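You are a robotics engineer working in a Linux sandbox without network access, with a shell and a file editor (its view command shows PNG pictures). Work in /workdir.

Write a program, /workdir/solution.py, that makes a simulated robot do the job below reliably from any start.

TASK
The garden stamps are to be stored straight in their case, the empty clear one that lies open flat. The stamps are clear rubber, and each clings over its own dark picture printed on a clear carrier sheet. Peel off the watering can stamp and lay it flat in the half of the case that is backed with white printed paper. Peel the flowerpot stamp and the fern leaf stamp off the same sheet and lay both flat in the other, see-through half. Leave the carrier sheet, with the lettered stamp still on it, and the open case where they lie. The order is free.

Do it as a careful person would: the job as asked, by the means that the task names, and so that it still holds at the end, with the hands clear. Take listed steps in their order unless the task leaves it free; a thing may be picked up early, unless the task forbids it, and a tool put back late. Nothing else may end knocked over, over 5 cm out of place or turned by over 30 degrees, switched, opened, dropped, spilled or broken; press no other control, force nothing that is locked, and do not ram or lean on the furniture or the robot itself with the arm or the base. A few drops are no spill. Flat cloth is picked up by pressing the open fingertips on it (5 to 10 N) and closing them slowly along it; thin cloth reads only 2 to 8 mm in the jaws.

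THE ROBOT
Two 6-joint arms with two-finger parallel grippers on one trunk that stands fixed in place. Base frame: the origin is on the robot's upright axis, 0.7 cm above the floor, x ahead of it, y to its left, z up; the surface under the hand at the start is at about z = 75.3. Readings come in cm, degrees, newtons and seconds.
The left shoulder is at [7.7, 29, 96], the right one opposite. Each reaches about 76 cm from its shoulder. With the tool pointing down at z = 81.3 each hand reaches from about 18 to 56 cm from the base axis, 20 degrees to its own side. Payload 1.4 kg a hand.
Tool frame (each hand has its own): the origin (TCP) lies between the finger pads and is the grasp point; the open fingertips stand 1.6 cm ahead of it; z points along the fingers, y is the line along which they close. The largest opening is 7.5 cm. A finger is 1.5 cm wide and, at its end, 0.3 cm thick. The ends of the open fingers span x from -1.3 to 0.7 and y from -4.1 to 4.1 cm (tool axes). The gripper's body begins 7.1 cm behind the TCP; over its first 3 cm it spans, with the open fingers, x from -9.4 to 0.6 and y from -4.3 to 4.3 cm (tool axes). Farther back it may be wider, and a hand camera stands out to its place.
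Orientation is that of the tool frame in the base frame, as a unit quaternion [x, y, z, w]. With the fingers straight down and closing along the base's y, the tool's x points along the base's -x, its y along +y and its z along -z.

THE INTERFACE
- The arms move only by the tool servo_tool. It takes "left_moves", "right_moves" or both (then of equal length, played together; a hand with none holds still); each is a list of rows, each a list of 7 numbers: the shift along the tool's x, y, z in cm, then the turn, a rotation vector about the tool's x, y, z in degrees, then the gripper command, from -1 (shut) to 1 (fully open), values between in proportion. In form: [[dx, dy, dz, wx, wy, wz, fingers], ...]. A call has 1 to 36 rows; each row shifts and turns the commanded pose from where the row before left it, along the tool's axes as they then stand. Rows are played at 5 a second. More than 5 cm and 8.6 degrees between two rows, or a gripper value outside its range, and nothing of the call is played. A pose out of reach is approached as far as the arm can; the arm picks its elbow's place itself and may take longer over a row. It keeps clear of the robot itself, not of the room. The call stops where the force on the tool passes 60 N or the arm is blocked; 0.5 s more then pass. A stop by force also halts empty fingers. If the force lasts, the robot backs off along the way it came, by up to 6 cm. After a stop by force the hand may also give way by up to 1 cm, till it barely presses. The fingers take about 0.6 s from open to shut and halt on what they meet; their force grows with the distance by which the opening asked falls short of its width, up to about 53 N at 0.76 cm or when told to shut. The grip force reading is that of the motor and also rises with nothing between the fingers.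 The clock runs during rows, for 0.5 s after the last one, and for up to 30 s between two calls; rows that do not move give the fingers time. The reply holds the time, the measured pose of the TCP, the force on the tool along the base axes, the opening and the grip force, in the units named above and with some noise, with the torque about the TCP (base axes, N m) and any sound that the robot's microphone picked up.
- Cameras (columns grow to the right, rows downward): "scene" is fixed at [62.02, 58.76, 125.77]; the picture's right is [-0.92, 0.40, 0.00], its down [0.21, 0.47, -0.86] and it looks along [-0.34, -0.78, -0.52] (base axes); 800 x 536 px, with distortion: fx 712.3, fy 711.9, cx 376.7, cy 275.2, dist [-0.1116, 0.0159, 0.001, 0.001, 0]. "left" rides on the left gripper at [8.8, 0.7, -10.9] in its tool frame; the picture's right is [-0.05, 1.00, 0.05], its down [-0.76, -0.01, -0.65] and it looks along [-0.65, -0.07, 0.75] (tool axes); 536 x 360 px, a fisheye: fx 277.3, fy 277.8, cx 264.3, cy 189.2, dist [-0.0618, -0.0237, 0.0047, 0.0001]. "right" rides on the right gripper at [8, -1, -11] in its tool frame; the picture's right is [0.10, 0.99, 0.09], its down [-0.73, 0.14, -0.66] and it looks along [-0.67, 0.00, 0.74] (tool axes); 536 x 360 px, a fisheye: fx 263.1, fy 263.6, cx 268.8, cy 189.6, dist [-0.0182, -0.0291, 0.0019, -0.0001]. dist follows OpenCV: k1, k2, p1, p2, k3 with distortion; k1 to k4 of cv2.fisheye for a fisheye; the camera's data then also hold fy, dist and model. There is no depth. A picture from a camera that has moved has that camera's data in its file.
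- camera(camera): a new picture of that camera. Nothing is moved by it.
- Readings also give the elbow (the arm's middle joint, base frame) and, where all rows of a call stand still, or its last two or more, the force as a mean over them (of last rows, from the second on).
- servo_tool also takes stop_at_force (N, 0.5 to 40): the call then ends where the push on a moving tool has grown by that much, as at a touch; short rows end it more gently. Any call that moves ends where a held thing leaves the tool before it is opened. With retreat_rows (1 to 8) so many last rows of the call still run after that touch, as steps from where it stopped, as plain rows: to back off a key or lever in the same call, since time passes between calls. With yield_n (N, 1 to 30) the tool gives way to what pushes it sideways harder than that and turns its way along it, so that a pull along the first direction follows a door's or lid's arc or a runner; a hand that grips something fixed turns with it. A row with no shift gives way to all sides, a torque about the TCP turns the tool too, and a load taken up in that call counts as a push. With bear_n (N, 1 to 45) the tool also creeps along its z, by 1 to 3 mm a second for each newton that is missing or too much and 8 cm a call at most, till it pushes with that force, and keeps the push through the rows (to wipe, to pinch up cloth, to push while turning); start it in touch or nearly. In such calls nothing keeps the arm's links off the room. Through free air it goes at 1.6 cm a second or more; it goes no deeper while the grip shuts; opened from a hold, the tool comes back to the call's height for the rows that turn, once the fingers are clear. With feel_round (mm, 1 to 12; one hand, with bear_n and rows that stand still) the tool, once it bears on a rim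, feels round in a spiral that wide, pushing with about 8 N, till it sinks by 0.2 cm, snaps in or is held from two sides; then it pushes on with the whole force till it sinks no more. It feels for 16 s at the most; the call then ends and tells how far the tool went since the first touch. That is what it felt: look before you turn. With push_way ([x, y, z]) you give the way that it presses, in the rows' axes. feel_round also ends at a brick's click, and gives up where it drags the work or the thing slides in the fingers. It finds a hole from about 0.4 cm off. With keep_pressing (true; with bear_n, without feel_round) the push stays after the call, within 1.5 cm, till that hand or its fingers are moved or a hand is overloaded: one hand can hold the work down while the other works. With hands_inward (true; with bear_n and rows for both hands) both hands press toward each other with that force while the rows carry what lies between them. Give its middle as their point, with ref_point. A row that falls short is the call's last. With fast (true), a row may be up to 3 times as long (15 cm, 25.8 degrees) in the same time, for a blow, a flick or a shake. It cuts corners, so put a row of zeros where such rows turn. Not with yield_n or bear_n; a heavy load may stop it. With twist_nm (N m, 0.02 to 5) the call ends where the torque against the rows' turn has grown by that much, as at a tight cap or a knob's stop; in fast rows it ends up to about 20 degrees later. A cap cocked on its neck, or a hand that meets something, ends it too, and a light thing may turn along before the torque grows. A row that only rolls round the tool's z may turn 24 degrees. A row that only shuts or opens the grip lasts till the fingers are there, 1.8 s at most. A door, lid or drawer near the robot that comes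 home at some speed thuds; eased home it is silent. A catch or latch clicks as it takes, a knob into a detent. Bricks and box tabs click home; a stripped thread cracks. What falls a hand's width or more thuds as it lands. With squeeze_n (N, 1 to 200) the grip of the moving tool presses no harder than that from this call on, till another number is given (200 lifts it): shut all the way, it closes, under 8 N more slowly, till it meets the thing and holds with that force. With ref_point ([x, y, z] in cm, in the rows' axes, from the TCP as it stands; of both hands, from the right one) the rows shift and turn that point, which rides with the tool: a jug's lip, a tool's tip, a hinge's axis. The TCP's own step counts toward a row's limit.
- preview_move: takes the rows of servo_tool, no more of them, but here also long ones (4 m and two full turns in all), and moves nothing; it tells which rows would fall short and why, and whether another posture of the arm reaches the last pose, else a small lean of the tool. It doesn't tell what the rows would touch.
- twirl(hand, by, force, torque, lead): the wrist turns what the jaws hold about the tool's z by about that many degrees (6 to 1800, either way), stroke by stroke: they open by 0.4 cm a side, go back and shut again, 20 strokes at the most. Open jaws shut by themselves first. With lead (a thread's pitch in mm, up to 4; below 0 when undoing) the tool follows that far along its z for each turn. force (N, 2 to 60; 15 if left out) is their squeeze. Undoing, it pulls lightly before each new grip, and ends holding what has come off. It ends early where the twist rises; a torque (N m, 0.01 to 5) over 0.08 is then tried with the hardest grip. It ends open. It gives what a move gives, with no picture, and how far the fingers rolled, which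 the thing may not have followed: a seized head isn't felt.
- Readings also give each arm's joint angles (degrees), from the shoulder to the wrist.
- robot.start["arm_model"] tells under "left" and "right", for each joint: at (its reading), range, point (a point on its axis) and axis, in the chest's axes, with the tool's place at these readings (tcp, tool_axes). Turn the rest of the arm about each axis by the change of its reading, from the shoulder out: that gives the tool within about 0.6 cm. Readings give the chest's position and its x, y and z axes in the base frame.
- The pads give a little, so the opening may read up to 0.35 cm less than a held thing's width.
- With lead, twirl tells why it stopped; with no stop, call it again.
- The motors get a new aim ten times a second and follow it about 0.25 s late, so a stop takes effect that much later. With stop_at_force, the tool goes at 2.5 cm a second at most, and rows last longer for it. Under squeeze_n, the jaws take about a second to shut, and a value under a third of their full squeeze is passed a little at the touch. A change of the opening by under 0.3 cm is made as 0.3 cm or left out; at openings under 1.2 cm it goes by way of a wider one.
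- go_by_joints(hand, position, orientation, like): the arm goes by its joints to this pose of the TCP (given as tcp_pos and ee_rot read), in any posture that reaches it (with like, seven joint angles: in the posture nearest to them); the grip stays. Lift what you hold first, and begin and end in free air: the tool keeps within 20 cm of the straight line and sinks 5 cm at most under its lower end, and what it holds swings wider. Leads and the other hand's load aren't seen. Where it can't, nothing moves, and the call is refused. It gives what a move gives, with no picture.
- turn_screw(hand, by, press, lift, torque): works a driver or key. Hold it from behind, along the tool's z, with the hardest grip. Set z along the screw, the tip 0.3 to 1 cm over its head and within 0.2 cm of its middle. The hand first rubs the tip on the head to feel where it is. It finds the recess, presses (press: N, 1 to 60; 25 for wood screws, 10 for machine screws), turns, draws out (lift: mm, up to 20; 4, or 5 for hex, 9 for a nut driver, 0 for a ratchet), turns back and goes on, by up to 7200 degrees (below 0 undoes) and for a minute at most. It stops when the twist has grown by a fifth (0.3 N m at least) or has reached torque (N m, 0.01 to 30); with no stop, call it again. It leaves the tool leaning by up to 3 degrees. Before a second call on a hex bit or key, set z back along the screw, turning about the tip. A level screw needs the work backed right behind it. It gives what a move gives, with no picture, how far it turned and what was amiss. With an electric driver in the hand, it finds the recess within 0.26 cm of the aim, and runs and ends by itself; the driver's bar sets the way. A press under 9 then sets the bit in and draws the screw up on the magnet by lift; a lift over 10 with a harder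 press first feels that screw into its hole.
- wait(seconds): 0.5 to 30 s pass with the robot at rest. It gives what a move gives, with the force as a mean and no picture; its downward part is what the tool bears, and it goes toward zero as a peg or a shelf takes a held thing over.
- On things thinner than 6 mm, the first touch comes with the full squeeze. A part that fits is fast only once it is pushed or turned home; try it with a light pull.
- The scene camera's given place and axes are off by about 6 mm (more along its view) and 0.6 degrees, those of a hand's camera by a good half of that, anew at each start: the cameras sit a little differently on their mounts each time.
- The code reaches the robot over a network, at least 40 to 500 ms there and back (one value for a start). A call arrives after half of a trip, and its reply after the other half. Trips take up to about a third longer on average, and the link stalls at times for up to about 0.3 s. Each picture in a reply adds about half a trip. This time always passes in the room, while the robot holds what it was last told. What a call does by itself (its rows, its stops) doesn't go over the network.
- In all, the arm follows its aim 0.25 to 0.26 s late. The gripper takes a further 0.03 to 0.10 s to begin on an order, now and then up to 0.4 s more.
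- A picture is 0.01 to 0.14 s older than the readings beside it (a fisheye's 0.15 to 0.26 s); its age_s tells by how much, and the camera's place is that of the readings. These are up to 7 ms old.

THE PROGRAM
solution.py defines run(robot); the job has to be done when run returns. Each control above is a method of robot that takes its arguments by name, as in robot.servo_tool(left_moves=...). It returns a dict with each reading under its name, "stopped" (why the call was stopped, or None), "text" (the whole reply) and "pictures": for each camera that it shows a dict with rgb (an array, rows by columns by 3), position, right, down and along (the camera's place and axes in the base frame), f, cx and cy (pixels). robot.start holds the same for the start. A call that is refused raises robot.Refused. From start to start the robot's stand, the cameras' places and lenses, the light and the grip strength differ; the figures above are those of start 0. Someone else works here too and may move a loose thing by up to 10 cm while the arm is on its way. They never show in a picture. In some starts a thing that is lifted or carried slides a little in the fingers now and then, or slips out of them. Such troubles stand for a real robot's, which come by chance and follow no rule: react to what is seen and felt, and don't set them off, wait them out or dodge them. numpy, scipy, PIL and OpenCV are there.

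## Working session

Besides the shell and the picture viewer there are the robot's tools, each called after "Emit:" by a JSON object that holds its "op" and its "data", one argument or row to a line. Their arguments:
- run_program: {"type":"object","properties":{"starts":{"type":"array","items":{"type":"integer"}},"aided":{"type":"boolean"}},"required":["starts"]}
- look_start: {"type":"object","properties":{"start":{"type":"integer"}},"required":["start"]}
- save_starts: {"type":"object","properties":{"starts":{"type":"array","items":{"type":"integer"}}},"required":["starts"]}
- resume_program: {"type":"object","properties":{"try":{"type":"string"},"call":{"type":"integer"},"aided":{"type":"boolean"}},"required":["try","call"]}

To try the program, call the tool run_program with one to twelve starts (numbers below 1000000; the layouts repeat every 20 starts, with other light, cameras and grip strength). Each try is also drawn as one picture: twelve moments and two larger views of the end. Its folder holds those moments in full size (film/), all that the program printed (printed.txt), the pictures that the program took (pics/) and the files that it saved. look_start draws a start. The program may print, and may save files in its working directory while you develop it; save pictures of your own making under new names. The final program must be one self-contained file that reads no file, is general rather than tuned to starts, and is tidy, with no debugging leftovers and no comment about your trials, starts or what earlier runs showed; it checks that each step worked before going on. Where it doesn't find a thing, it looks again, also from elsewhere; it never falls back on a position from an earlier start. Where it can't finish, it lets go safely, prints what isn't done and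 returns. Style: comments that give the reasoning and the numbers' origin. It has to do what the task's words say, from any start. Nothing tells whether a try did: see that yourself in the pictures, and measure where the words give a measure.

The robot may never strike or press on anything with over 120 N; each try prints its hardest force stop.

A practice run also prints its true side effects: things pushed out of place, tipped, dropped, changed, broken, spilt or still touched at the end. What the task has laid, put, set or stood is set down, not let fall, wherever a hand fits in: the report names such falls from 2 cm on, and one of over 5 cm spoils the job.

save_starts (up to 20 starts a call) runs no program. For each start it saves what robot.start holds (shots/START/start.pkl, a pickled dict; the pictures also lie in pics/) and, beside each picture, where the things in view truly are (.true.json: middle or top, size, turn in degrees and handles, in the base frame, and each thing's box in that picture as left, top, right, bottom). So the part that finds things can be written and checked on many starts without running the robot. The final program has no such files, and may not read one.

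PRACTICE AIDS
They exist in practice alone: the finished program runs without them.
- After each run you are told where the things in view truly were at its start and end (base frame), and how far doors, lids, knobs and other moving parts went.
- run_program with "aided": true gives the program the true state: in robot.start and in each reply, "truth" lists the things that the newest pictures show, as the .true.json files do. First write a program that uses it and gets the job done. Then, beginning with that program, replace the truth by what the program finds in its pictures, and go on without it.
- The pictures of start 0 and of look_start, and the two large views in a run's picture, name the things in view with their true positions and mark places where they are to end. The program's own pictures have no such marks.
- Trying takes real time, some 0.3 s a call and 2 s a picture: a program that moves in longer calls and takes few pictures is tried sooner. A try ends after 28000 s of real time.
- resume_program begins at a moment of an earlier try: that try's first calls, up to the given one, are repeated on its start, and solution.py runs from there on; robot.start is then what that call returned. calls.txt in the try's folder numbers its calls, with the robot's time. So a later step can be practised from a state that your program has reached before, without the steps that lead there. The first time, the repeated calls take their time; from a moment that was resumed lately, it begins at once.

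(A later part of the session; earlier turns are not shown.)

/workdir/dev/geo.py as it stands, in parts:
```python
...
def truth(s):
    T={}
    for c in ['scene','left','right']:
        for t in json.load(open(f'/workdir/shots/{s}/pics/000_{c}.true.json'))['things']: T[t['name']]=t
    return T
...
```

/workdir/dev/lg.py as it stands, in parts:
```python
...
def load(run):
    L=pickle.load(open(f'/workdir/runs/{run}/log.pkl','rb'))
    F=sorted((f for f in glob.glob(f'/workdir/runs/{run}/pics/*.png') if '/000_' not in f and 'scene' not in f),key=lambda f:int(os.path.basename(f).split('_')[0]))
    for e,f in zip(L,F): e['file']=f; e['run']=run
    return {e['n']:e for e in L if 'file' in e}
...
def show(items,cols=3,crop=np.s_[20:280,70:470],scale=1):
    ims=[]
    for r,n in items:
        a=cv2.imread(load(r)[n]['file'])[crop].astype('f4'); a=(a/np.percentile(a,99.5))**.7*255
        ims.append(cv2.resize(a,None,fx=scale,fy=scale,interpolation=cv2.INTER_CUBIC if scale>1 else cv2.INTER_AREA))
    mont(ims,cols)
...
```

```bash
cd /workdir && cat src/e_job.py; cat dev/hook.py dev/mk.sh dev/br.sh
```

```text
# ------------------------------------------------------------------------------ the job

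HOVER = 4.5     # the nib's height for aiming and carrying: a drooping stamp clears the rim, a lost one falls little
PRESS = 6       # N on the sheet while the jaws close, or they ride up over the 3 mm of rubber
SQUEEZE = 30    # N; the full squeeze can flick a stamp away as it comes free
ARCH = 0.8      # the jaws are set this much narrower than a stamp, which arches between them once it is free
SHEET_MATCH = 0.6   # least scores that count as found: midway between those of the
CASE_MATCH = 0.5    # things themselves and those of the best look-alikes on the desk
STAMP_MATCH = 0.6


class Job:
    """`sheet` and `case` are their poses as last seen, `stored` holds the stored stamps' poses in the case."""

    def __init__(self, robot):
        self.robot, self.hands = robot, []
        self.hands += [Hand(robot, side, self.hands) for side in ('left', 'right')]
        self.sheet = self.case = None
        self.stored = {}
        self.calibrated = []

    # -- finding things

    def park(self, hand):
        """Up, then aside: out of the other hand's way and out of the scene camera's view of the work."""
        rest = stance([30, 28 if hand.side == 'left' else -28, 92], 0, 15)
        if hand.read[2, 3] < rest[2, 3] - 6:
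            hand.nudge([-2, 0, 5])
        if norm(hand.read[:3, 3] - rest[:3, 3]) > 3:
            hand.send(rest, rest=1)

    def read_desk(self, view, camera):
        """Searches a whole picture for the sheet and the case. Returns whether it showed both."""
        desk = pose([45, 0, 76])  # the middle of what the arms reach, at about the desk's height
        for _, guess in search_sheet(view, inv(desk) @ camera, 30, range(0, 360, 8))[:3]:
            match, fitted = fit_sheet(view, inv(desk @ guess) @ camera, tilt_known=not view.fisheye)
            if match > SHEET_MATCH:
                sheet = camera @ inv(fitted)
                self.sheet = level(sheet[:3, 3], yaw_of(sheet))
                desk[2, 3] = sheet[2, 3]
                break
        rough = desk @ search_case(view, inv(desk) @ camera, 30, range(0, 360, 6))[1]
        score, correction = search_case(view, inv(rough) @ camera, 2, range(-3, 4))
        if score > CASE_MATCH:
            self.case = rough @ correction
        return match > SHEET_MATCH and score > CASE_MATCH

    def look_over_desk(self):
        """Finds the sheet and the case with the scene camera, or failing that with the hands' cameras."""
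        for hand in self.hands:
            self.park(hand)
        view = View(self.robot.camera(camera='scene')['pictures']['scene'])
        if self.read_desk(view, view.pose):
            return
        self.sheet = self.case = None
        for hand in self.hands:
            for x in (32, 40, 48):
                hand.send(stance([x, 5 if hand.side == 'left' else -5, 90], 0, 14), rest=2)
                self.read_desk(hand.look(), hand.camera)
            self.park(hand)
            if self.sheet is not None and self.case is not None:
                return
        raise Trouble('the carrier sheet or the open case is nowhere to be seen')

    def sight_sheet(self, hand, reach=5, yaws=(-6, 0, 6)):
        """Fixes the sheet's pose against this hand's readings. Returns the view and its camera, or None.

        The sheet lies level, so a tilt that it seems to have is the reading's error.
        """
        view = hand.look()
        guesses = []
        for height in (-1.5, 0, 1.5):
            camera = raised(inv(self.sheet) @ hand.camera, height)
            score, found = search_sheet(view, camera, reach, yaws)[0]
            guesses.append((score, inv(found) @ camera))
        match, camera = fit_sheet(view, max(guesses, key=lambda guess: guess[0])[1])
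        if match < SHEET_MATCH:
            return None
        nib = camera @ inv(hand.mount)
        heading = turn([0, 0, yaw_of(hand.read) - yaw_of(nib)])
        self.sheet = pose(hand.read[:3, 3] - heading @ nib[:3, 3], heading)
        self.case[2, 3] = self.sheet[2, 3]  # the trays' floors are level with the sheet
        hand.twist = hand.read[:3, :3].T @ heading @ nib[:3, :3]
        return view, camera

    def sight_case(self, hand):
        """Fixes the case's pose against this hand's readings. Returns the view and its camera, or None."""
        view = hand.look()
        score, found = search_case(view, inv(self.case) @ hand.camera, 12, range(-36, 37, 3))
        if score < CASE_MATCH:
            return None
        self.case = self.case @ found
        return view, inv(self.case) @ hand.camera

    def survey_sheet(self, hand, stamp):
        """A steep look at the whole sheet, with the fingertips seen against the plain mat beyond it."""
        for _ in range(2):
            place = apply(self.sheet, [0, stamp.home[1] / 2, 9]) - [4, 0, 0]
            hand.opening = WIDE_OPEN
            hand.go(stance(place, 0, hand.least_lean(place, 0, least=20) or 40), rest=2)
            if hand not in self.calibrated:
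                self.calibrate(hand)
            sight = self.sight_sheet(hand, 12, range(-36, 37, 6))
            if sight and norm(apply(self.sheet, [0, stamp.home[1] / 2, 9]) - [4, 0, 0] - place) < 5:
                return sight
            self.look_over_desk()
        raise Trouble('the hand\'s camera does not find the carrier sheet')

    def calibrate(self, hand):
        """The fingertips lie up to 1 cm from where the camera's data put them, so they are measured."""
        fits = []
        for way in ([-1.5, 2, 1], [0, -4, 1], [1.5, 2, -2]):
            fits.append(fit_fingers(hand.look(), hand.given_mount, hand.width))
            if len(fits) == 1 and fits[0][0] < 0.1:  # more than this means clutter behind the tips
                break
            hand.nudge(way, rest=2)
        hand.mount = min(fits, key=lambda fit: fit[0])[1]
        self.calibrated.append(hand)

    def seek_round_case(self, hand, stamp, centre):
        """Looks steeply down at `centre` (case's frame). Returns the stamp's pose there, or None."""
        place = apply(self.case, [*centre, 6])
        hand.opening = WIDE_OPEN
        hand.go(stance(place, 0, hand.least_lean(place, 0, least=4) or 30), rest=2)
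        sight = self.sight_case(hand)
        if sight is None:
            return None
        taken = [(frame, other.outline) for other, frame in self.stored.items()]
        taken.append((inv(self.case) @ self.sheet, lambda x, y: box(x, y, *SHEET_HALF)))
        score, found = search_round_case(stamp, *sight, centre, taken)
        return found if score > STAMP_MATCH else None

    # -- handling

    def plan_grip(self, hand, stamp, frame, clinging):
        """The nib's pose for a pinch on the stamp at `frame`, and the stamp's width there."""
        plans = []
        for quarter in (0, 2) if clinging else range(4):
            yaw = (yaw_of(frame) + 90 * quarter + 180) % 360 - 180
            point = apply(frame, [stamp.grip if clinging else 0, 0, 0])
            lean = hand.least_lean(point, yaw)
            if lean is not None:
                # The leaning fingertip meets the rubber with a V whose middle lies ahead of the nib.
                ahead = 0 if stamp.grip and clinging else 0.17 / np.tan(np.radians(2 * lean))
                target = stance(point - turn([0, 0, yaw]) @ [ahead, 0, 0], yaw, lean)
                plans.append((lean + abs(yaw) / 4, target, stamp.widths[quarter % 2]))
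        if not plans:
            raise Trouble('it lies out of reach')
        return min(plans, key=lambda plan: plan[0])[1:]

    def stand_on(self, hand, target, tolerance, press):
        """Sets the open fingertips down at `target`, anew if they miss it, and presses them on."""
        for tries_left in (3, 2, 1, 0):
            miss = hand.touch_down(target)
            along, across, _ = abs(turn([0, 0, -yaw_of(target)]) @ miss)
            if (along < tolerance and across < 0.3) or not tries_left:
                break
            hand.nudge([*-miss[:2], 4], pace=0.3)
        hand.send(hand.arm.straining(hand.read, (0, 0, -press)), pace=0.3)

    def close_on(self, hand, width):
        """Closes in the smallest steps that the gripper makes, as jaws that hit the rubber fast jump over it."""
        for opening in np.arange(width + 0.2, width - 0.8, -0.32):
            hand.set_fingers(opening)
            if hand.width - opening > 0.12:
                return True
        return False

    def work_loose(self, hand, stamp):
        """Pinches the stamp and works at it. Returns whether it gave way between the jaws."""
        foot = hand.read
        if not self.close_on(hand, stamp.widths[0]):
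            return False
        width = hand.width
        hand.set_fingers(width - ARCH, rest=2, squeeze_n=SQUEEZE)
        heading = turn([0, 0, yaw_of(foot)])
        for stroke_number in range(10):
            if hand.width < width - 0.3:
                return True
            round_number, back = divmod(stroke_number, 2)
            if stamp.slim:
                moment = heading @ [(40 + 8 * round_number) * (-1) ** back, 0, 0]
                aim = hand.arm.straining(foot, (0, 0, -2), moment)
            else:
                tip = turn(heading @ [0, 0 if back else -7 - round_number, 0])
                aim = hand.arm.straining(pose(foot[:3, 3], tip @ foot[:3, :3]), (0, 0, -PRESS))
            hand.send(aim, pace=0.4, swing=1.5)
        return hand.width < width - 0.3

    def let_go(self, hand, width):
        """Opens just clear of the surface: fingers that opened while pressing would shove it."""
        height = hand.read[2, 3]
        hand.send(raised(hand.read, 0.6), pace=0.5)
        for _ in range(5):
            if hand.read[2, 3] > height + 0.15:
                break
            hand.nudge([0, 0, 0.3])
        hand.set_fingers(min(width + 1.2, WIDE_OPEN), rest=2, squeeze_n=200)
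        hand.nudge([0, 0, HOVER], pace=0.8)

    def peel(self, hand, stamp):
        """Returns the width of the stamp if it has left the sheet in the jaws, else None."""
        home = pose([*stamp.home, 0])
        target, width, before = self.hover(hand, stamp, lambda: self.sheet @ home, self.sight_sheet, True)
        self.stand_on(hand, target, 0.15 if stamp.slim else 0.25, PRESS)
        if self.work_loose(hand, stamp):
            hand.go(raised(target, HOVER), pace=0.6, rest=2)
            now = self.sight_sheet(hand)
            if now is None or search_round_sheet(stamp, before, now, 0, range(-40, 41, 8))[0] < STAMP_MATCH + 0.1:
                return width
            hand.go(raised(target, 1), pace=0.6)
        self.let_go(hand, width)
        return None

    def hover(self, hand, stamp, frame, sight, clinging):
        """Brings the open fingers over the stamp, whose pose `frame()` is kept fresh by `sight(hand)`."""
        for _ in range(4):
            target, width = self.plan_grip(hand, stamp, frame(), clinging)
            grip = inv(frame()) @ target
            hand.opening = width + (1.2 if clinging else 1.8)
            hand.go(raised(target, HOVER), rest=2, squeeze_n=200)
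            seen = sight(hand)
            target = frame() @ grip
            if seen and norm(target[:2, 3] - hand.read[:2, 3]) < 1:
                return target, width, seen
        raise Trouble('the hand\'s camera loses it close by')

    def pick_up(self, hand, stamp, frame, sight):
        """Lifts a stamp that lies loose. Returns its width."""
        target, width, _ = self.hover(hand, stamp, frame, sight, False)
        self.stand_on(hand, target, 0.25, PRESS / 2)
        self.close_on(hand, width)
        hand.set_fingers(width - 1.1, rest=2, squeeze_n=SQUEEZE / 3)
        hand.go(raised(target, HOVER), pace=0.6)
        return width

    def lay_down(self, hand, stamp, width):
        """Carries the stamp low to its tray and sets it on the floor there."""
        lean = min(np.degrees(np.arccos(-hand.nib[2, 2])), 26)

        def target():
            return stance(apply(self.case, [*stamp.spot, 0]), 0, lean)

        for _ in range(3):
            hand.go(pose([2, 0, HOVER]) @ target(), pace=1.5, rest=2)
            if self.sight_case(hand) and norm(target()[:2, 3] - hand.read[:2, 3]) < 5:
                break
        # Coming down backward trails a drooping stamp out flat instead of standing it on end.
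        hand.go(raised(target(), 2), pace=0.5)
        hand.touch_down(target())
        self.let_go(hand, width)

    def choose_hand(self, stamp):
        """The hand that has to lean least; between equals, the one on the stamp's side."""
        point, yaw = apply(self.sheet, [*stamp.home, 0]), (yaw_of(self.sheet) + 90) % 180 - 90
        return min(self.hands, key=lambda hand: (hand.least_lean(point, yaw) or 90, norm(hand.read[:3, 3] - point)))

    def store(self, stamp):
        """Brings one stamp into its tray, following it up wherever it gets to."""
        self.look_over_desk()
        hand = self.choose_hand(stamp)
        before = self.survey_sheet(hand, stamp)
        place, on_sheet = pose([*stamp.home, 0]), True
        for _ in range(7):
            if not on_sheet:
                width = self.pick_up(hand, stamp, lambda: self.case @ place, self.sight_case)
            elif norm(place[:2, 3] - stamp.home) > 0.35 or abs(yaw_of(place)) > 10:
                width = self.pick_up(hand, stamp, lambda: self.sheet @ place, self.sight_sheet)
            else:
                width = self.peel(hand, stamp)
            place = None
            if width:
                self.lay_down(hand, stamp, width)
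                place, on_sheet = self.seek_round_case(hand, stamp, stamp.spot), False
            if place is None:
                place, on_sheet = self.seek_lost(hand, stamp, before)
            if not on_sheet and in_its_tray(stamp, place):
                self.stored[stamp] = place
                return
        raise Trouble('it does not stay in the fingers')

    def seek_lost(self, hand, stamp, before):
        """The stamp's pose and whether that is in the sheet's frame (else in the case's)."""
        score, place = search_round_sheet(stamp, before, self.survey_sheet(hand, stamp), 6, range(0, 360, 8))
        if score > STAMP_MATCH:
            return place, True
        home = apply(inv(self.case) @ self.sheet, [*stamp.home, 0])[:2]
        for share in (0.4, 0.7, 1.1):
            place = self.seek_round_case(hand, stamp, home + share * (stamp.spot - home))
            if place is not None:
                return place, False
        raise Trouble('it has left its print and is nowhere to be seen')


def in_its_tray(stamp, place):
    points = grid(4, 4, CELL)
    x, y, _ = apply(place, points[stamp.outline(points[..., 0], points[..., 1]) < RUBBER_MARGIN]).T
    return box(x, y - stamp.spot[1], *TRAY_HALF).max() < -0.3


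def run(robot):
    job = Job(robot)
    for stamp in STAMPS:
        try:
            job.store(stamp)
        except (Trouble, robot.Refused) as trouble:
            print(f'Not done: the {stamp.name} stamp, because {trouble}.')
    for hand in job.hands:
        job.park(hand)

# ---- dev logging
import pickle, traceback
np.set_printoptions(precision=2, suppress=True, linewidth=220)
_f, _g, LOG, TRUTH, NCALL = open('say.txt', 'w'), open('brief.txt', 'w'), [], {}, [0]
NM = {'sheet': 'watering can stamp sheet', 'pot': 'flowerpot stamp', 'fern': 'fern stamp', 'can': 'watering can stamp', 'case': 'garden stamp case'}
def say(*a): print(*a, file=_f, flush=True)
def brief(*a): print(NCALL[0], *a, file=_g, flush=True); say('##', *a)
def fmt(v, p=1): return ','.join(f'{x:.{p}f}' for x in v)
def angles_of(R):
    a = Rotation.from_matrix(R @ np.diag([-1., 1, -1])).as_euler('ZXY', degrees=True); return np.array([a[0], -a[2], a[1]])
FIRST = {}
def state(name):
    if NM[name] not in TRUTH: return ''
    t, sh = TRUTH[NM[name]], TRUTH[NM['sheet']]; s0 = FIRST[NM['sheet']]; z0 = s0['centre'][2]
    c = turn([0, 0, -sh['yaw']]) @ (np.array(t['centre']) - sh['centre'])
    return f"{name}({fmt(c[:2])}) y{t['yaw']-sh['yaw']:.0f} t{t['tilt']} z{t['foot_top_z'][0]-z0:.1f}-{t['foot_top_z'][1]-z0:.1f} sh{fmt(np.array(sh['centre'])-s0['centre'])}"
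class Spy:
    subject = 'fern'
    def __init__(self, robot):
        self.robot, self.start, self.Refused = robot, robot.start, robot.Refused; Spy.job = None; self.take(robot.start); FIRST.update(TRUTH); NCALL[0] = 0
    def take(self, r):
        NCALL[0] += 1
        for t in r.get('truth') or []: TRUTH[t['name']] = t
        return r
    def camera(self, **k): return self.take(self.robot.camera(**k))
    def servo_tool(self, **k): return self.take(self.robot.servo_tool(**k))
    def wait(self, **k): return self.take(self.robot.wait(**k))
_send, _look = Hand.send, Hand.look
def send(self, *a, **k):
    r = _send(self, *a, **k); s = self.side
    who = [f.name for f in traceback.extract_stack()[:-1] if f.name not in ('go', 'nudge', 'set_fingers', 'g')][-1]
    extra = [l[:110] for l in r['text'].split('\n') if not l.startswith(('t:', 'left_', 'right_', 'chest')) and 'allow a turn' not in l]
    self.line = f"{fmt(self.nib[:3,3],2)} a{fmt(angles_of(self.nib[:3,:3]))} e{fmt(self.read[:3,3]-self.aim[:3,3])} F{fmt(r[s+'_force'],0)} w{self.width},{r[s+'_grip_force']:.0f} {state(Spy.subject)}"
    say(NCALL[0], s[0], who, self.line, *extra)
    if any('held thing' not in e for e in extra): brief('!!', *extra)
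    return r
def look(self):
    v = _look(self); who = [f.name for f in traceback.extract_stack()[:-1]][-3:]
    LOG.append(dict(n=NCALL[0], side=self.side, who=who, subject=Spy.subject, nib=self.nib, mount=self.mount, width=self.width, truth=dict(TRUTH), sheet=np.copy(Spy.job.sheet), case=np.copy(Spy.job.case)))
    return v
Hand.send, Hand.look = send, look
def dump(): pickle.dump(LOG, open('log.pkl', 'wb'))

SHORT = {'fern leaf': 'fern', 'flowerpot': 'pot', 'watering can': 'can'}
CALLS = []
def word(*a): print(*a, end=' ', file=_g, flush=True); say('##', *a)
def wrap(owner, name, after, before=None):
    G = globals(); f = getattr(owner, name) if owner else G[name]
    def g(*a, **k):
        if before: before(*a)
        n = NCALL[0]; r = f(*a, **k); after(r, NCALL[0] - n, *a); return r
    if owner: setattr(owner, name, g)
    else: G[name] = g
def _begin(job, stamp): Spy.job = job; Spy.subject = SHORT[stamp.name]; word(f'\n{NCALL[0]} {Spy.subject}:')
def _found(kind):
    def after(r, n, stamp, *a):
        word(f'{kind}@{NCALL[0]} {r[0]:.2f}({fmt(r[1][:2,3])},{yaw_of(r[1]):.0f})'); say('   truth', state(Spy.subject))
        if kind == 'S': CALLS.append(dict(kind=kind, name=stamp.name, views=[(v.n, c) for v, c in a[:2]], args=a[2:], result=r, truth=dict(TRUTH)))
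        else: CALLS.append(dict(kind=kind, name=stamp.name, views=[(a[0].n, a[1])], args=(a[2], [(f, s.__name__) for f, s in a[3]]), result=r, truth=dict(TRUTH)))
    return after
def _fit(r, n, view, *a):
    say('FIT', round(r[0], 2))
    if view.fisheye: LOG[-1].update(cam=r[1], match=r[0])
    if r[0] < .8: word(f'fit{r[0]:.2f}')
def _case(r, n, view, cam, reach, yaws):
    say('CASE', round(r[0], 2), r[1][:2, 3])
    if r[0] < .58 and reach < 30: word(f'case{r[0]:.2f}')
wrap(Hand, 'look', lambda r, n, h: setattr(r, 'n', NCALL[0]))
wrap(Job, 'store', lambda r, n, *a: word('DONE', state(Spy.subject)), _begin)
wrap(None, 'fit_fingers', lambda r, n, *a: word(f'cal{r[0]:.2f}'))
wrap(None, 'fit_sheet', _fit); wrap(None, 'search_case', _case)
wrap(None, 'search_round_sheet', _found('S')); wrap(None, 'search_round_case', _found('C'))
wrap(Job, 'stand_on', lambda r, n, j, h, t, *a: word(f'| {h.side[0]}{angles_of(t[:3,:3])[1]:.0f} n{n} x{(h.nib-t)[0,3]:.2f}'))
wrap(Job, 'close_on', lambda r, n, j, h, *a: word(f'w{h.width}' + ('' if r else '?')))
wrap(Job, 'work_loose', lambda r, n, j, h, *a: word(('gave' if r else 'HELD') + str(n), *state(Spy.subject).split()[3:4]))
wrap(Job, 'pick_up', lambda r, n, *a: word('PICK', *state(Spy.subject).split()[3:4]))
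wrap(Job, 'lay_down', lambda r, n, *a: word('lay', *state(Spy.subject).split()[3:4]))
_run = run
def run(robot):
    robot = Spy(robot)
    try: _run(robot)
    finally: dump(); pickle.dump(CALLS, open('found.pkl', 'wb'))
    if TRUTH:
        robot.camera(camera='scene'); word('\nEND', *[' '.join(state(n).split()[2:4]) for n in SHORT.values()], 'case', fmt(np.array(TRUTH[NM['case']]['centre']) - FIRST[NM['case']]['centre']))
    word('\n')
cd /workdir; cat src/*.py dev/hook.py $@ > solution.py; python3 -m py_compile solution.py && python3 -m pyflakes solution.py 2>/dev/null | head
cd /workdir; r=$(ls runs | tail -1 | cut -c1-3); for d in runs/${1:-$r}_*; do echo -n "${d#runs/}"; cat $d/brief.txt; cat $d/printed.txt | tail -3; done
```

```bash
cd /workdir && ls runs | tail -8 && ls runs/018_*17* && sh dev/br.sh 018 && cat dev/lg.py && tail -32 runs/018_*17*/say.txt | cut -c1-200
```

```text
017_start2
017_start7
017_start8
017_start9
018_start13
018_start16
018_start17
018_start5
brief.txt
calls.txt
film
film.png
found.pkl
log.pkl
pics
printed.txt
say.txt
solution.py
018_start13
0 fern: cal0.09 | r14 n11 x-0.08 w5.78 gave8 z0.2-1.4 S@29 0.54(2.8,-4.1,-8) case0.56 lay z0.1-0.4 C@44 0.57(3.7,-7.9,-0) S@46 0.51(-5.0,-9.5,-72) case0.40 case0.56 C@50 0.37(10.3,2.8,176) C@52 0.50(3.6,-7.8,-0) 
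52 pot: | r14 n12 x0.10 w3.04 gave6 z0.1-1.4 S@79 0.51(1.3,-4.5,16) lay z0.1-0.5 C@94 0.62(3.6,-7.8,-168) DONE pot(-20.4,-7.6) y0 t2 z0.1-0.5 sh-0.1,-0.3,0.1 
94 can: cal0.06 | l14 n13 x0.16 w3.36 gave6 z0.0-1.7 S@123 0.32(-0.9,5.0,-0) lay z0.1-0.4 C@138 0.63(-0.2,8.0,-0) DONE can(-16.9,7.8) y0 t0 z0.1-0.4 sh-0.1,-0.4,0.1 
END t0 z0.1-0.4 t2 z0.1-0.5 t0 z0.1-0.4 case 0.0,0.0,0.0 
 Not done: the fern leaf stamp, because it has left its print and is nowhere to be seen.
018_start16
0 fern: cal0.04 | l34 n10 x0.00 w5.52 gave12 z-0.1-1.9 S@32 0.52(2.0,-4.4,-0) lay z0.1-0.4 C@49 0.76(2.4,-7.0,-176) DONE fern(-15.9,-7.4) y3 t0 z0.1-0.4 sh0.0,-0.1,0.1 
49 pot: | l24 n9 x-0.18 w3.04 gave6 z0.1-1.5 S@73 0.24(-4.7,-7.4,32) lay z0.1-0.5 C@91 0.81(-2.4,-7.0,-0) DONE pot(-21.0,-7.3) y0 t1 z0.1-0.5 sh0.0,0.0,0.1 
91 can: | l14 n9 x-0.18 w3.37 gave6 z0.0-1.7 S@115 0.44(-0.9,5.0,40) lay z0.1-0.5 C@130 0.67(-0.8,7.2,-0) DONE can(-17.6,6.8) y-1 t0 z0.1-0.5 sh-0.1,0.0,0.1 
END t0 z0.1-0.4 t1 z0.1-0.5 t0 z0.1-0.5 case 0.0,0.0,0.0 
 018_start17
0 fern: cal0.06 | r42 n31 x-0.04 w5.52 gave10 z0.3-1.9 S@51 0.36(2.0,-4.4,-0) lay z0.1-0.4 C@67 0.73(3.4,-7.7,8) DONE fern(-14.9,-7.8) y3 t0 z0.1-0.4 sh0.1,-0.4,0.1 
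67 pot: | r30 n12 x-0.07 w3.02 gave6 z0.2-1.5 S@94 0.20(1.1,-6.0,-24) lay z0.1-0.4 C@110 0.80(-2.7,-7.9,-0) DONE pot(-21.0,-7.9) y4 t0 z0.1-0.4 sh0.1,-0.4,0.1 
110 can: cal0.09 | l32 n12 x-0.21 w3.31 gave6 z-0.1-1.8 S@138 0.43(-0.8,4.7,8) lay z0.1-1.0 C@154 0.71(1.4,8.2,8) DONE can(-14.9,7.2) y5 t6 z0.1-1.0 sh-1.1,-0.2,0.1 
END t0 z0.1-0.4 t0 z0.1-0.4 t6 z0.1-1.0 case 0.0,-0.2,0.0 
 018_start5
0 fern: cal0.05 | r14 n22 x-0.17 w5.5 gave13 z0.0-0.6 S@45 0.72(2.0,-4.4,-0) S@52 0.79(2.0,-4.4,-0) | r14 n12 x0.00 w5.5 HELD13 z0.1-0.4 S@88 0.78(2.0,-4.4,-0) | r14 n11 x-0.09 w5.5 HELD13 z0.1-0.4 S@123 0.79(2.0,-4.4,-0) | r14 n11 x0.09 w5.79 gave3 z0.1-0.4 S@141 0.76(2.0,-4.4,-0) S@150 0.77(2.0,-4.4,-0) | r14 n12 x-0.05 w5.5 HELD13 z0.2-0.6 S@185 0.79(2.0,-4.4,-0) | r14 n11 x-0.02 w5.54 HELD13 z0.2-0.6 S@220 0.68(2.0,-4.4,-0) | r14 n12 x0.06 w4.83 gave5 z0.2-0.5 S@241 0.81(2.0,-4.4,-0) S@249 0.70(2.0,-4.4,-0) 
249 pot: | r14 n11 x0.01 w3.33 gave2 z0.2-0.5 S@271 0.44(0.3,-6.9,-24) lay z0.1-0.5 C@285 0.78(-2.4,-7.7,-0) DONE pot(-19.1,-4.1) y4 t1 z0.1-0.5 sh-1.6,-3.5,0.2 
285 can: | r14 n12 x0.00 w3.36 gave6 z0.0-1.8 S@312 0.47(-0.9,5.0,-0) lay z0.1-0.4 C@328 0.57(-0.1,7.0,8) S@330 0.62(-0.9,5.0,-0) | r14 n15 x0.15 w2.59? HELD4 z0.1-0.4 S@356 0.55(-0.9,5.0,-0) case0.54 C@358 0.32(11.9,-3.5,88) C@360 0.57(0.0,7.1,8) C@362 0.53(-0.1,7.0,8) 
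END t0 z0.2-0.5 t1 z0.1-0.5 t0 z0.1-0.4 case 0.0,0.0,0.0 
 Not done: the fern leaf stamp, because it does not stay in the fingers.
Not done: the watering can stamp, because it has left its print and is nowhere to be seen.
import sys,glob,pickle,os; sys.path.insert(0,'/workdir/dev')
import geo
for _f in sorted(glob.glob('/workdir/src/*.py')): exec(open(_f).read())
def load(run):
    L=pickle.load(open(f'/workdir/runs/{run}/log.pkl','rb'))
    F=sorted((f for f in glob.glob(f'/workdir/runs/{run}/pics/*.png') if '/000_' not in f and 'scene' not in f),key=lambda f:int(os.path.basename(f).split('_')[0]))
    for e,f in zip(L,F): e['file']=f; e['run']=run
    return {e['n']:e for e in L if 'file' in e}
def view(e):
    v=View(geo.loadpic(e['file']))
    for b in gripper_blocks(e['width']): v.hide(b,e['mount'])
    return v
def mont(ims,cols,out='/workdir/dev/m.png'):
    ims=[np.uint8(np.clip(i,0,255)) for i in ims]; ims=[np.dstack([i]*3) if i.ndim==2 else i for i in ims]
    ims+=[0*ims[0]]*(-len(ims)%cols)
    cv2.imwrite(out,np.vstack([np.hstack(ims[i:i+cols]) for i in range(0,len(ims),cols)]))
def show(items,cols=3,crop=np.s_[20:280,70:470],scale=1):
    ims=[]
    for r,n in items:
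        a=cv2.imread(load(r)[n]['file'])[crop].astype('f4'); a=(a/np.percentile(a,99.5))**.7*255
        ims.append(cv2.resize(a,None,fx=scale,fy=scale,interpolation=cv2.INTER_CUBIC if scale>1 else cv2.INTER_AREA))
    mont(ims,cols)
NM = {'sheet': 'watering can stamp sheet', 'pot': 'flowerpot stamp', 'fern': 'fern stamp', 'can': 'watering can stamp', 'case': 'garden stamp case'}
136 l work_loose 61.21,5.20,75.71 a-6.9,39.5,-0.3 e3.2,-1.3,4.2 F5,-2,6 w2.54,3 can(-0.1,5.5) y0 t4 z-0.1-1.8 sh0.1,-0.4,0.1
## gave6 z-0.1-1.8
137 l peel 59.82,5.79,76.18 a-7.0,32.7,1.0 e0.0,0.0,0.0 F0,-0,-0 w2.52,2 can(-1.3,5.6) y0 t15 z0.0-2.4 sh-0.1,-0.3,0.1 stopped in row 8 (left hand): the held thing left the tool; the commanded pose is
FIT 0.9
## S@138 0.43(-0.8,4.7,8)
   truth can(-1.3,5.6) y0 t15 z0.0-2.4 sh-0.1,-0.3,0.1
139 l lay_down 45.08,8.12,79.72 a-0.2,25.6,0.1 e0.1,0.0,-0.5 F4,-2,-2 w2.52,1 can(-15.1,7.3) y6 t45 z1.5-6.2 sh-1.1,-0.2,0.1
CASE 0.65 [1.2 0.3]
141 l lay_down 44.86,8.30,78.22 a-0.2,26.5,-0.4 e0.2,0.0,0.5 F1,-1,2 w2.52,1 can(-15.4,7.4) y5 t43 z0.1-4.7 sh-1.1,-0.2,0.1
142 l touch_down 44.45,8.46,77.41 a0.1,25.6,-0.1 e-0.1,0.2,0.3 F-3,2,1 w2.52,1 can(-15.5,7.6) y6 t32 z0.1-3.9 sh-1.1,-0.2,0.1
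143 l touch_down 44.54,8.35,76.75 a0.1,25.9,0.1 e-0.1,0.2,0.2 F1,1,0 w2.52,1 can(-15.3,7.6) y6 t24 z0.1-3.2 sh-1.1,-0.2,0.1
144 l touch_down 44.60,8.33,76.37 a0.1,25.9,0.0 e-0.1,0.2,0.3 F-2,2,2 w2.52,1 can(-15.2,7.5) y7 t20 z0.1-2.8 sh-1.1,-0.2,0.1
145 l touch_down 44.66,8.33,76.04 a0.1,25.9,0.0 e-0.0,0.2,0.3 F-2,2,2 w2.52,1 can(-15.2,7.5) y6 t14 z0.0-2.4 sh-1.1,-0.2,0.1
146 l touch_down 44.73,8.25,75.96 a0.2,26.0,0.0 e0.0,0.1,0.6 F-4,2,3 w2.52,1 can(-15.1,7.5) y6 t13 z0.0-2.4 sh-1.1,-0.2,0.1
147 l touch_down 44.91,8.15,75.86 a0.2,26.4,-0.2 e0.2,0.0,0.9 F-2,3,4 w2.52,0 can(-14.9,7.4) y6 t13 z0.0-2.4 sh-1.1,-0.2,0.1
148 l touch_down 45.09,8.06,75.77 a0.1,26.8,-0.4 e0.4,-0.0,1.3 F-3,2,4 w2.52,0 can(-14.6,7.3) y6 t12 z0.0-2.4 sh-1.1,-0.2,0.1
149 l let_go 45.20,8.16,75.87 a0.3,26.8,-0.5 e0.1,0.1,-0.5 F1,-1,-2 w2.52,1 can(-14.6,7.3) y6 t12 z0.0-2.4 sh-1.1,-0.2,0.1
150 l let_go 45.09,8.20,75.97 a0.2,26.7,-0.4 e-0.0,0.1,-0.7 F1,-2,-3 w2.52,2 can(-14.7,7.3) y6 t14 z0.1-2.4 sh-1.1,-0.2,0.1
151 l let_go 44.91,8.34,75.94 a0.2,26.1,0.0 e-0.2,0.3,-0.7 F-1,1,-2 w4.51,0 can(-14.9,7.2) y5 t6 z0.1-1.0 sh-1.1,-0.2,0.1
152 l let_go 44.74,8.36,80.29 a0.3,25.8,0.2 e-0.4,0.3,-0.9 F0,0,-4 w4.51,0 can(-14.9,7.2) y5 t6 z0.1-1.0 sh-1.1,-0.2,0.1
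## lay z0.1-1.0
153 l seek_round_case 44.64,8.24,82.09 a0.1,4.5,0.0 e0.0,-0.1,0.4 F-5,2,-0 w7.49,0 can(-14.9,7.2) y5 t6 z0.1-1.0 sh-1.1,-0.2,0.1
CASE 0.76 [ 0.  -0.6]
## C@154 0.71(1.4,8.2,8)
   truth can(-14.9,7.2) y5 t6 z0.1-1.0 sh-1.1,-0.2,0.1
## DONE can(-14.9,7.2) y5 t6 z0.1-1.0 sh-1.1,-0.2,0.1
155 l park 42.87,8.61,86.14 a0.1,3.7,0.4 e0.2,0.3,-0.6 F6,-3,0 w7.49,0 can(-14.9,7.2) y5 t6 z0.1-1.0 sh-1.1,-0.2,0.1
156 l park 30.39,28.03,91.89 a0.5,15.0,-0.8 e0.4,0.0,-0.1 F4,-1,1 w7.49,0 can(-14.9,7.2) y5 t6 z0.1-1.0 sh-1.1,-0.2,0.1
## 
END t0 z0.1-0.4 t0 z0.1-0.4 t6 z0.1-1.0 case 0.0,-0.2,0.0
## 
```

View /workdir/start0/pics/000_scene.png

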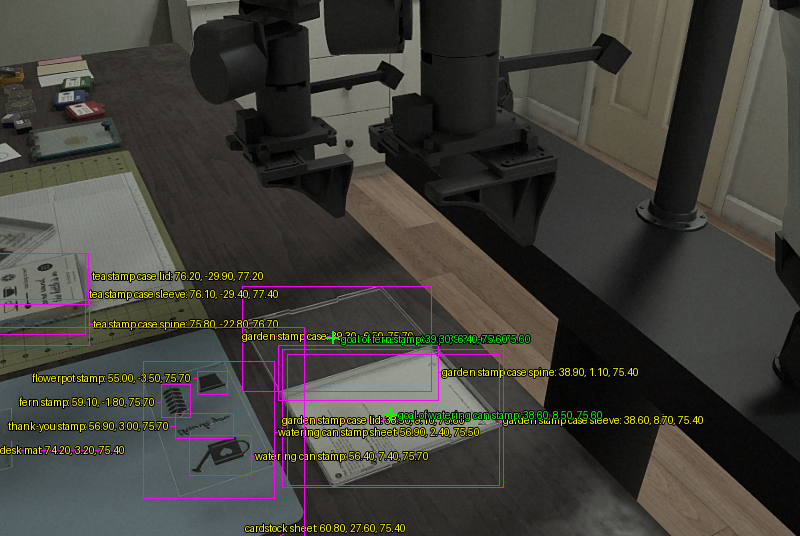

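```bash
cd /workdir && cat > dev/q.py <<'E'
exec(open('/workdir/dev/lg.py').read())
L=load('018_start17'); print(list(L)[-4:])
print(L[154]['truth']['watering can stamp'])
print(load('018_start16')[130]['truth']['watering can stamp'])
show([('018_start17',154),('018_start16',130),('018_start13',138),('018_start5',328)],cols=2,crop=np.s_[100:300,130:410],scale=2)
E
python3 dev/q.py; ls runs/018_start17/film runs/018_start17/pics | head -60 | tr '\n' ' '
```

```text
[118, 138, 140, 154]
{'name': 'watering can stamp', 'centre': [47.0, 8.3, 76.0], 'size': [6.3, 3.6, 0.3], 'yaw': 1.0, 'tilt': 6, 'foot_top_z': [75.6, 76.5]}
{'name': 'watering can stamp', 'centre': [40.0, 11.6, 77.2], 'size': [6.3, 3.6, 0.3], 'yaw': -1.0, 'tilt': 0, 'foot_top_z': [77.0, 77.4]}
runs/018_start17/film: 00_0s.png 01_19s.png 02_44s.png 03_61s.png 04_80s.png 05_107s.png 06_129s.png 07_155s.png 08_185s.png 09_219s.png 10_274s.png 11_302s.png  runs/018_start17/pics: 000_left.json 000_left.png 000_right.json 000_right.png 000_scene.json 000_scene.png 003_scene.json 003_scene.png 006_right.json 006_right.png 007_right.json 007_right.png 009_right.json 009_right.png 066_right.json 066_right.png 069_right.json 069_right.png 086_right.json 086_right.png 090_scene.json 090_scene.png 093_right.json 093_right.png 095_right.json 095_right.png 119_right.json 119_right.png 121_right.json 121_right.png 137_right.json 137_right.png 140_scene.json 140_scene.png 142_left.json 142_left.png 143_left.json 143_left.png 145_left.json 145_left.png 168_left.json 168_left.png 170_left.json 170_left.png 186_left.json 
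```

View /workdir/dev/m.png

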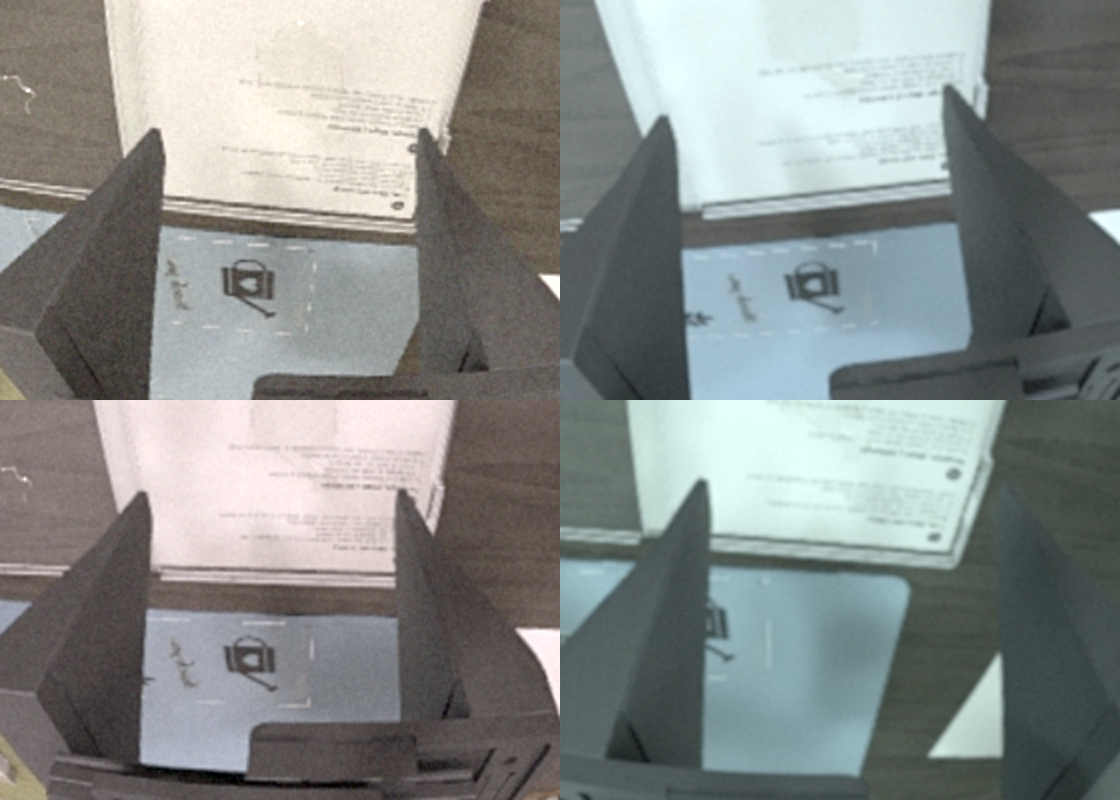

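```bash
cd /workdir && grep -E "^(2[7-9]|3[0-9]|4[0-9]|6[5-9]|7[0-9]|8[0-6]) " runs/018_start5/say.txt | cut -c1-150; echo; grep -E "^(1[7-9]|2[0-9]) " runs/018_start13/say.txt | cut -c1-150; python3 - <<'E'
import sys; sys.path.insert(0,'/workdir/dev')
import geo
t=geo.truth(5)
for k in (t.values() if isinstance(t,dict) else t):
    if 'mat' in k['name'] or 'sheet' in k['name']: print(k)
E
```

```text
27 r touch_down 45.69,-9.45,76.15 a-4.6,13.8,-0.1 e-0.0,0.0,0.6 F-0,0,1 w6.69,0 fern(2.0,-4.3) y0 t0 z0.1-0.4 sh0.2,0.1,0.1
28 r touch_down 45.67,-9.43,76.12 a-4.6,13.8,-0.1 e-0.0,0.1,1.0 F-2,-0,4 w6.69,0 fern(2.0,-4.3) y0 t0 z0.1-0.4 sh0.2,0.1,0.1
29 r touch_down 45.75,-9.39,76.09 a-4.6,13.9,0.1 e0.1,0.1,1.3 F-4,0,5 w6.69,0 fern(2.2,-4.4) y0 t0 z0.1-0.4 sh0.2,0.2,0.1
30 r stand_on 45.63,-9.20,76.04 a-4.4,13.8,0.4 e1.1,0.8,1.7 F2,0,4 w6.69,0 fern(2.1,-4.3) y0 t0 z0.1-0.4 sh0.3,0.2,0.1
31 r close_on 45.70,-9.17,76.02 a-4.4,13.7,0.5 e1.2,0.9,1.7 F-2,0,5 w5.76,3 fern(2.0,-4.3) y0 t0 z0.1-0.4 sh0.3,0.0,0.1
32 r close_on 45.71,-9.15,76.03 a-4.4,13.9,0.6 e1.2,0.9,1.7 F-0,0,6 w5.5,9 fern(2.0,-4.3) y0 t0 z0.1-0.4 sh0.3,-0.1,0.1
33 r work_loose 45.73,-9.18,76.02 a-4.5,13.9,0.6 e1.2,0.8,1.7 F-0,-0,7 w5.47,31 fern(2.0,-4.3) y0 t0 z0.1-0.4 sh0.3,-0.1,0.1
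34 r work_loose 45.72,-8.99,76.06 a-4.4,13.7,1.1 e0.1,-0.5,0.4 F-2,-1,3 w5.47,31 fern(2.0,-4.4) y0 t0 z0.1-0.4 sh0.3,0.0,0.1
35 r work_loose 45.70,-9.14,76.05 a-4.3,13.9,0.5 e0.8,1.2,0.7 F-5,-4,2 w5.47,30 fern(2.0,-4.3) y0 t0 z0.1-0.4 sh0.3,-0.1,0.1
36 r work_loose 45.74,-9.05,76.08 a-4.6,13.7,1.1 e0.1,-0.7,0.4 F2,0,2 w5.47,31 fern(2.0,-4.3) y0 t0 z0.1-0.4 sh0.3,-0.1,0.1
37 r work_loose 45.74,-9.21,76.08 a-4.4,14.0,0.4 e0.9,1.3,0.8 F3,2,4 w5.47,30 fern(2.0,-4.3) y0 t0 z0.1-0.4 sh0.3,-0.1,0.1
38 r work_loose 45.73,-8.96,76.09 a-4.3,13.8,1.2 e0.0,-0.8,0.4 F3,1,3 w5.47,30 fern(2.0,-4.3) y0 t0 z0.1-0.4 sh0.3,-0.1,0.1
39 r work_loose 45.74,-9.31,76.08 a-4.4,14.0,0.3 e1.0,1.4,0.8 F0,1,3 w5.47,30 fern(2.1,-4.4) y0 t0 z0.1-0.4 sh0.2,-0.1,0.1
40 r work_loose 45.67,-8.90,76.08 a-4.4,13.6,1.4 e-0.1,-0.9,0.3 F-5,-4,3 w5.47,32 fern(2.0,-4.4) y0 t0 z0.1-0.4 sh0.3,0.0,0.1
41 r work_loose 45.73,-9.38,76.09 a-4.3,14.0,-0.1 e1.1,1.5,0.9 F2,1,2 w5.47,30 fern(2.1,-4.3) y0 t0 z0.1-0.4 sh0.2,-0.2,0.1
42 r work_loose 45.67,-8.91,76.09 a-4.4,13.5,1.4 e-0.2,-1.1,0.3 F-2,-2,4 w5.47,31 fern(2.1,-4.4) y0 t0 z0.1-0.4 sh0.2,0.0,0.1
43 r work_loose 45.84,-9.25,76.39 a-4.2,14.3,-0.3 e0.0,0.0,0.0 F1,0,0 w4.7,0 fern(2.1,-4.0) y0 t4 z0.0-0.6 sh0.2,-0.7,0.1 stopped in row 9 (right hand
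44 r peel 45.53,-9.38,76.43 a-4.2,13.8,-0.8 e0.0,0.0,0.0 F-3,-2,-1 w4.7,0 fern(2.1,-4.0) y0 t4 z0.1-0.6 sh0.2,-0.7,0.1 stopped in row 1 (right hand): 
46 r peel 45.53,-9.31,76.39 a-4.4,13.4,-0.4 e-0.3,-0.0,-0.6 F5,3,-2 w4.7,0 fern(2.1,-4.0) y0 t4 z0.0-0.6 sh0.2,-0.7,0.1
47 r let_go 45.31,-9.42,76.42 a-4.4,12.9,-0.8 e-0.2,-0.1,-0.6 F-2,-1,-1 w4.7,0 fern(2.1,-4.0) y0 t4 z0.0-0.7 sh0.2,-0.7,0.1
48 r let_go 45.19,-9.50,76.54 a-4.3,12.6,-0.8 e-0.3,-0.2,-0.7 F5,2,-3 w4.7,0 fern(2.1,-4.0) y0 t5 z0.0-0.7 sh0.2,-0.7,0.1
49 r let_go 45.17,-9.45,76.54 a-4.2,12.7,-0.9 e-0.4,-0.1,-0.7 F2,0,-3 w6.69,0 fern(2.1,-4.0) y0 t6 z0.0-0.8 sh0.2,-0.7,0.1
65 r touch_down 46.16,-9.88,76.08 a-4.2,13.9,0.2 e0.3,0.2,1.3 F2,1,5 w6.69,0 fern(2.1,-4.0) y0 t6 z0.0-0.8 sh0.2,-0.7,0.1
66 r stand_on 46.07,-9.88,76.04 a-4.3,13.8,0.6 e1.2,0.6,1.7 F4,2,7 w6.69,0 fern(2.1,-4.0) y0 t6 z0.0-0.8 sh0.2,-0.7,0.1
67 r close_on 46.07,-9.78,76.02 a-4.3,13.8,0.6 e1.2,0.7,1.7 F-0,0,4 w5.7,0 fern(2.1,-4.2) y-1 t1 z0.1-0.4 sh0.2,-1.0,0.1
68 r close_on 46.09,-9.81,76.02 a-4.2,13.9,0.6 e1.2,0.7,1.7 F-1,-0,6 w5.5,11 fern(2.2,-4.0) y0 t1 z0.1-0.4 sh0.2,-1.0,0.1
69 r work_loose 46.09,-9.79,76.02 a-4.2,13.9,0.6 e1.2,0.7,1.7 F1,0,6 w5.47,30 fern(2.2,-4.0) y0 t1 z0.1-0.4 sh0.2,-1.0,0.1
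70 r work_loose 46.14,-9.79,76.09 a-4.3,14.0,1.1 e0.1,-0.6,0.4 F3,2,4 w5.47,29 fern(2.2,-4.0) y0 t1 z0.1-0.4 sh0.2,-1.0,0.1
71 r work_loose 46.15,-9.98,76.06 a-4.3,14.2,0.5 e0.8,1.0,0.8 F0,-0,2 w5.47,30 fern(2.2,-4.1) y0 t1 z0.1-0.4 sh0.2,-1.0,0.1
72 r work_loose 46.11,-9.75,76.06 a-4.2,13.9,1.1 e0.0,-0.7,0.4 F-6,-4,3 w5.47,30 fern(2.2,-4.1) y0 t1 z0.1-0.4 sh0.2,-1.0,0.1
73 r work_loose 46.11,-9.97,76.06 a-4.3,14.2,0.4 e0.9,1.2,0.8 F-4,-2,2 w5.47,30 fern(2.1,-4.2) y-1 t1 z0.1-0.4 sh0.2,-1.0,0.1
74 r work_loose 46.11,-9.76,76.08 a-4.3,13.9,1.1 e-0.0,-0.9,0.3 F-2,-0,3 w5.47,30 fern(2.2,-4.1) y0 t1 z0.1-0.4 sh0.2,-1.0,0.1
75 r work_loose 46.07,-9.97,76.07 a-4.2,14.2,0.4 e0.9,1.4,0.8 F-7,-3,2 w5.47,30 fern(2.0,-4.1) y-1 t1 z0.1-0.4 sh0.2,-1.1,0.1
76 r work_loose 46.11,-9.78,76.07 a-4.3,13.8,1.4 e-0.1,-1.1,0.3 F-3,-2,4 w5.47,30 fern(2.1,-4.0) y0 t0 z0.1-0.4 sh0.2,-1.1,0.1
77 r work_loose 46.12,-10.18,76.05 a-4.2,14.1,0.3 e1.0,1.4,0.8 F-2,-0,2 w5.47,30 fern(2.0,-4.1) y-1 t0 z0.1-0.4 sh0.2,-1.2,0.1
78 r work_loose 46.09,-9.77,76.09 a-4.2,13.8,1.4 e-0.2,-1.3,0.3 F-0,-1,3 w5.47,30 fern(2.2,-4.1) y0 t0 z0.1-0.4 sh0.2,-1.1,0.1
79 r work_loose 46.13,-10.30,76.08 a-4.3,14.0,0.1 e1.1,1.4,0.9 F0,0,3 w5.47,30 fern(2.0,-4.2) y-1 t0 z0.1-0.4 sh0.2,-1.3,0.1
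80 r let_go 46.15,-10.23,76.16 a-4.4,13.9,0.3 e0.0,0.1,-0.5 F1,0,-2 w5.47,30 fern(2.0,-4.2) y-1 t0 z0.1-0.4 sh0.2,-1.3,0.1
81 r let_go 46.14,-10.24,76.17 a-4.4,13.9,0.3 e0.0,0.1,-0.8 F-0,2,-3 w5.47,30 fern(2.0,-4.2) y-1 t0 z0.1-0.4 sh0.2,-1.3,0.1
82 r let_go 46.14,-10.24,76.18 a-4.4,13.9,0.3 e0.0,0.1,-1.1 F1,1,-4 w5.47,31 fern(2.0,-4.2) y-1 t0 z0.1-0.4 sh0.2,-1.3,0.1
83 r let_go 46.11,-10.22,76.19 a-4.4,13.8,0.4 e-0.0,0.1,-1.4 F0,1,-4 w5.47,31 fern(2.1,-4.1) y-1 t0 z0.1-0.4 sh0.1,-1.3,0.1
84 r let_go 46.04,-10.26,76.29 a-4.4,13.6,0.3 e-0.1,0.0,-1.6 F0,1,-5 w5.47,31 fern(2.0,-4.1) y-1 t0 z0.2-0.5 sh0.1,-1.3,0.2
85 r let_go 45.99,-10.19,76.13 a-4.3,13.7,0.4 e-0.1,0.1,-1.7 F1,1,-0 w6.69,0 fern(2.1,-4.1) y-1 t0 z0.1-0.4 sh0.1,-0.9,0.1
86 r let_go 45.86,-10.42,81.31 a-4.3,13.1,0.0 e-0.3,-0.1,-1.1 F2,2,-3 w6.69,0 fern(2.1,-4.1) y-1 t0 z0.1-0.4 sh0.1,-0.9,0.1

17 r touch_down 54.27,-6.76,76.80 a-1.1,14.2,0.2 e-0.0,0.2,0.2 F8,4,2 w6.7,0 fern(2.1,-4.3) y0 t0 z0.1-0.4 sh0.0,0.0,0.1
18 r touch_down 54.28,-6.76,76.76 a-1.1,14.2,0.3 e-0.0,0.2,0.5 F8,4,3 w6.68,0 fern(2.1,-4.3) y0 t0 z0.1-0.4 sh0.0,0.0,0.1
19 r stand_on 54.07,-6.60,76.60 a-0.9,14.0,0.2 e1.3,1.0,2.3 F-12,-6,5 w6.7,0 fern(2.1,-4.4) y0 t0 z0.1-0.4 sh0.0,0.1,0.1
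20 r close_on 54.15,-6.68,76.62 a-1.0,14.0,0.4 e1.4,0.9,2.4 F1,1,5 w5.78,5 fern(2.1,-4.3) y0 t0 z0.1-0.4 sh0.0,0.0,0.1
21 r work_loose 54.16,-6.73,76.60 a-1.0,13.9,0.4 e1.4,0.8,2.3 F0,-0,4 w5.48,28 fern(2.0,-4.4) y0 t0 z0.1-0.4 sh0.1,0.1,0.1
22 r work_loose 54.07,-6.43,76.73 a-0.8,13.7,0.7 e0.3,-0.4,0.7 F5,1,3 w5.48,28 fern(2.0,-4.4) y0 t0 z0.1-0.4 sh0.1,0.1,0.1
23 r work_loose 54.12,-6.64,76.68 a-0.9,14.0,0.4 e0.8,1.1,1.1 F-5,-3,2 w5.48,28 fern(2.0,-4.4) y0 t0 z0.1-0.4 sh0.1,0.1,0.1
24 r work_loose 54.10,-6.39,76.73 a-0.8,13.8,0.9 e0.2,-0.6,0.7 F6,3,3 w5.48,28 fern(2.1,-4.3) y0 t0 z0.1-0.4 sh0.0,0.1,0.1
25 r work_loose 54.14,-6.63,76.69 a-0.9,13.9,0.2 e0.9,1.3,1.2 F2,0,2 w5.48,27 fern(2.1,-4.3) y0 t0 z0.1-0.4 sh0.0,0.1,0.1
26 r work_loose 54.15,-6.39,76.77 a-0.9,13.8,1.1 e0.2,-0.7,0.7 F12,5,2 w5.48,28 fern(2.1,-4.3) y0 t0 z0.1-0.4 sh0.0,0.1,0.1
27 r work_loose 54.32,-6.45,76.83 a-0.9,14.6,0.1 e0.0,0.0,0.0 F0,1,1 w5.1,1 fern(2.1,-3.9) y-1 t1 z0.2-1.4 sh0.0,-0.1,0.1 stopped in row 7 (right hand
28 r peel 54.14,-6.56,76.80 a-1.0,14.2,-0.2 e0.0,0.0,0.0 F0,0,1 w5.02,1 fern(2.0,-4.1) y-1 t1 z0.2-1.5 sh0.0,-0.1,0.1 stopped in row 1 (right hand): t
{'name': 'watering can stamp sheet', 'centre': [44.3, -4.6, 76.0], 'size': [9.2, 17.6, 0.0], 'yaw': -5.0, 'tilt': 0, 'foot_top_z': [76.0, 76.1], 'box': [296, 101, 439, 178]}
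{'name': 'desk mat', 'centre': [61.5, -6.2, 75.9], 'size': [32.0, 45.0, 0.2], 'yaw': -95.0, 'tilt': 0, 'foot_top_z': [75.8, 76.0], 'box': [234, 91, 462, 295]}
{'name': 'cardstock sheet', 'centre': [53.5, 35.2, 75.9], 'corners': [[62.2, 28.3, 75.9], [62.9, 41.0, 75.9], [44.9, 42.1, 75.9], [44.1, 29.4, 75.9]], 'top_z': 75.9, 'own_corners': [[44.9, 42.1, 75.9], [44.1, 29.4, 75.9], [62.2, 28.3, 75.9], [62.9, 41.0, 75.9]], 'lies_open': 1.0, 'box': [472, 150, 524, 221]}
```

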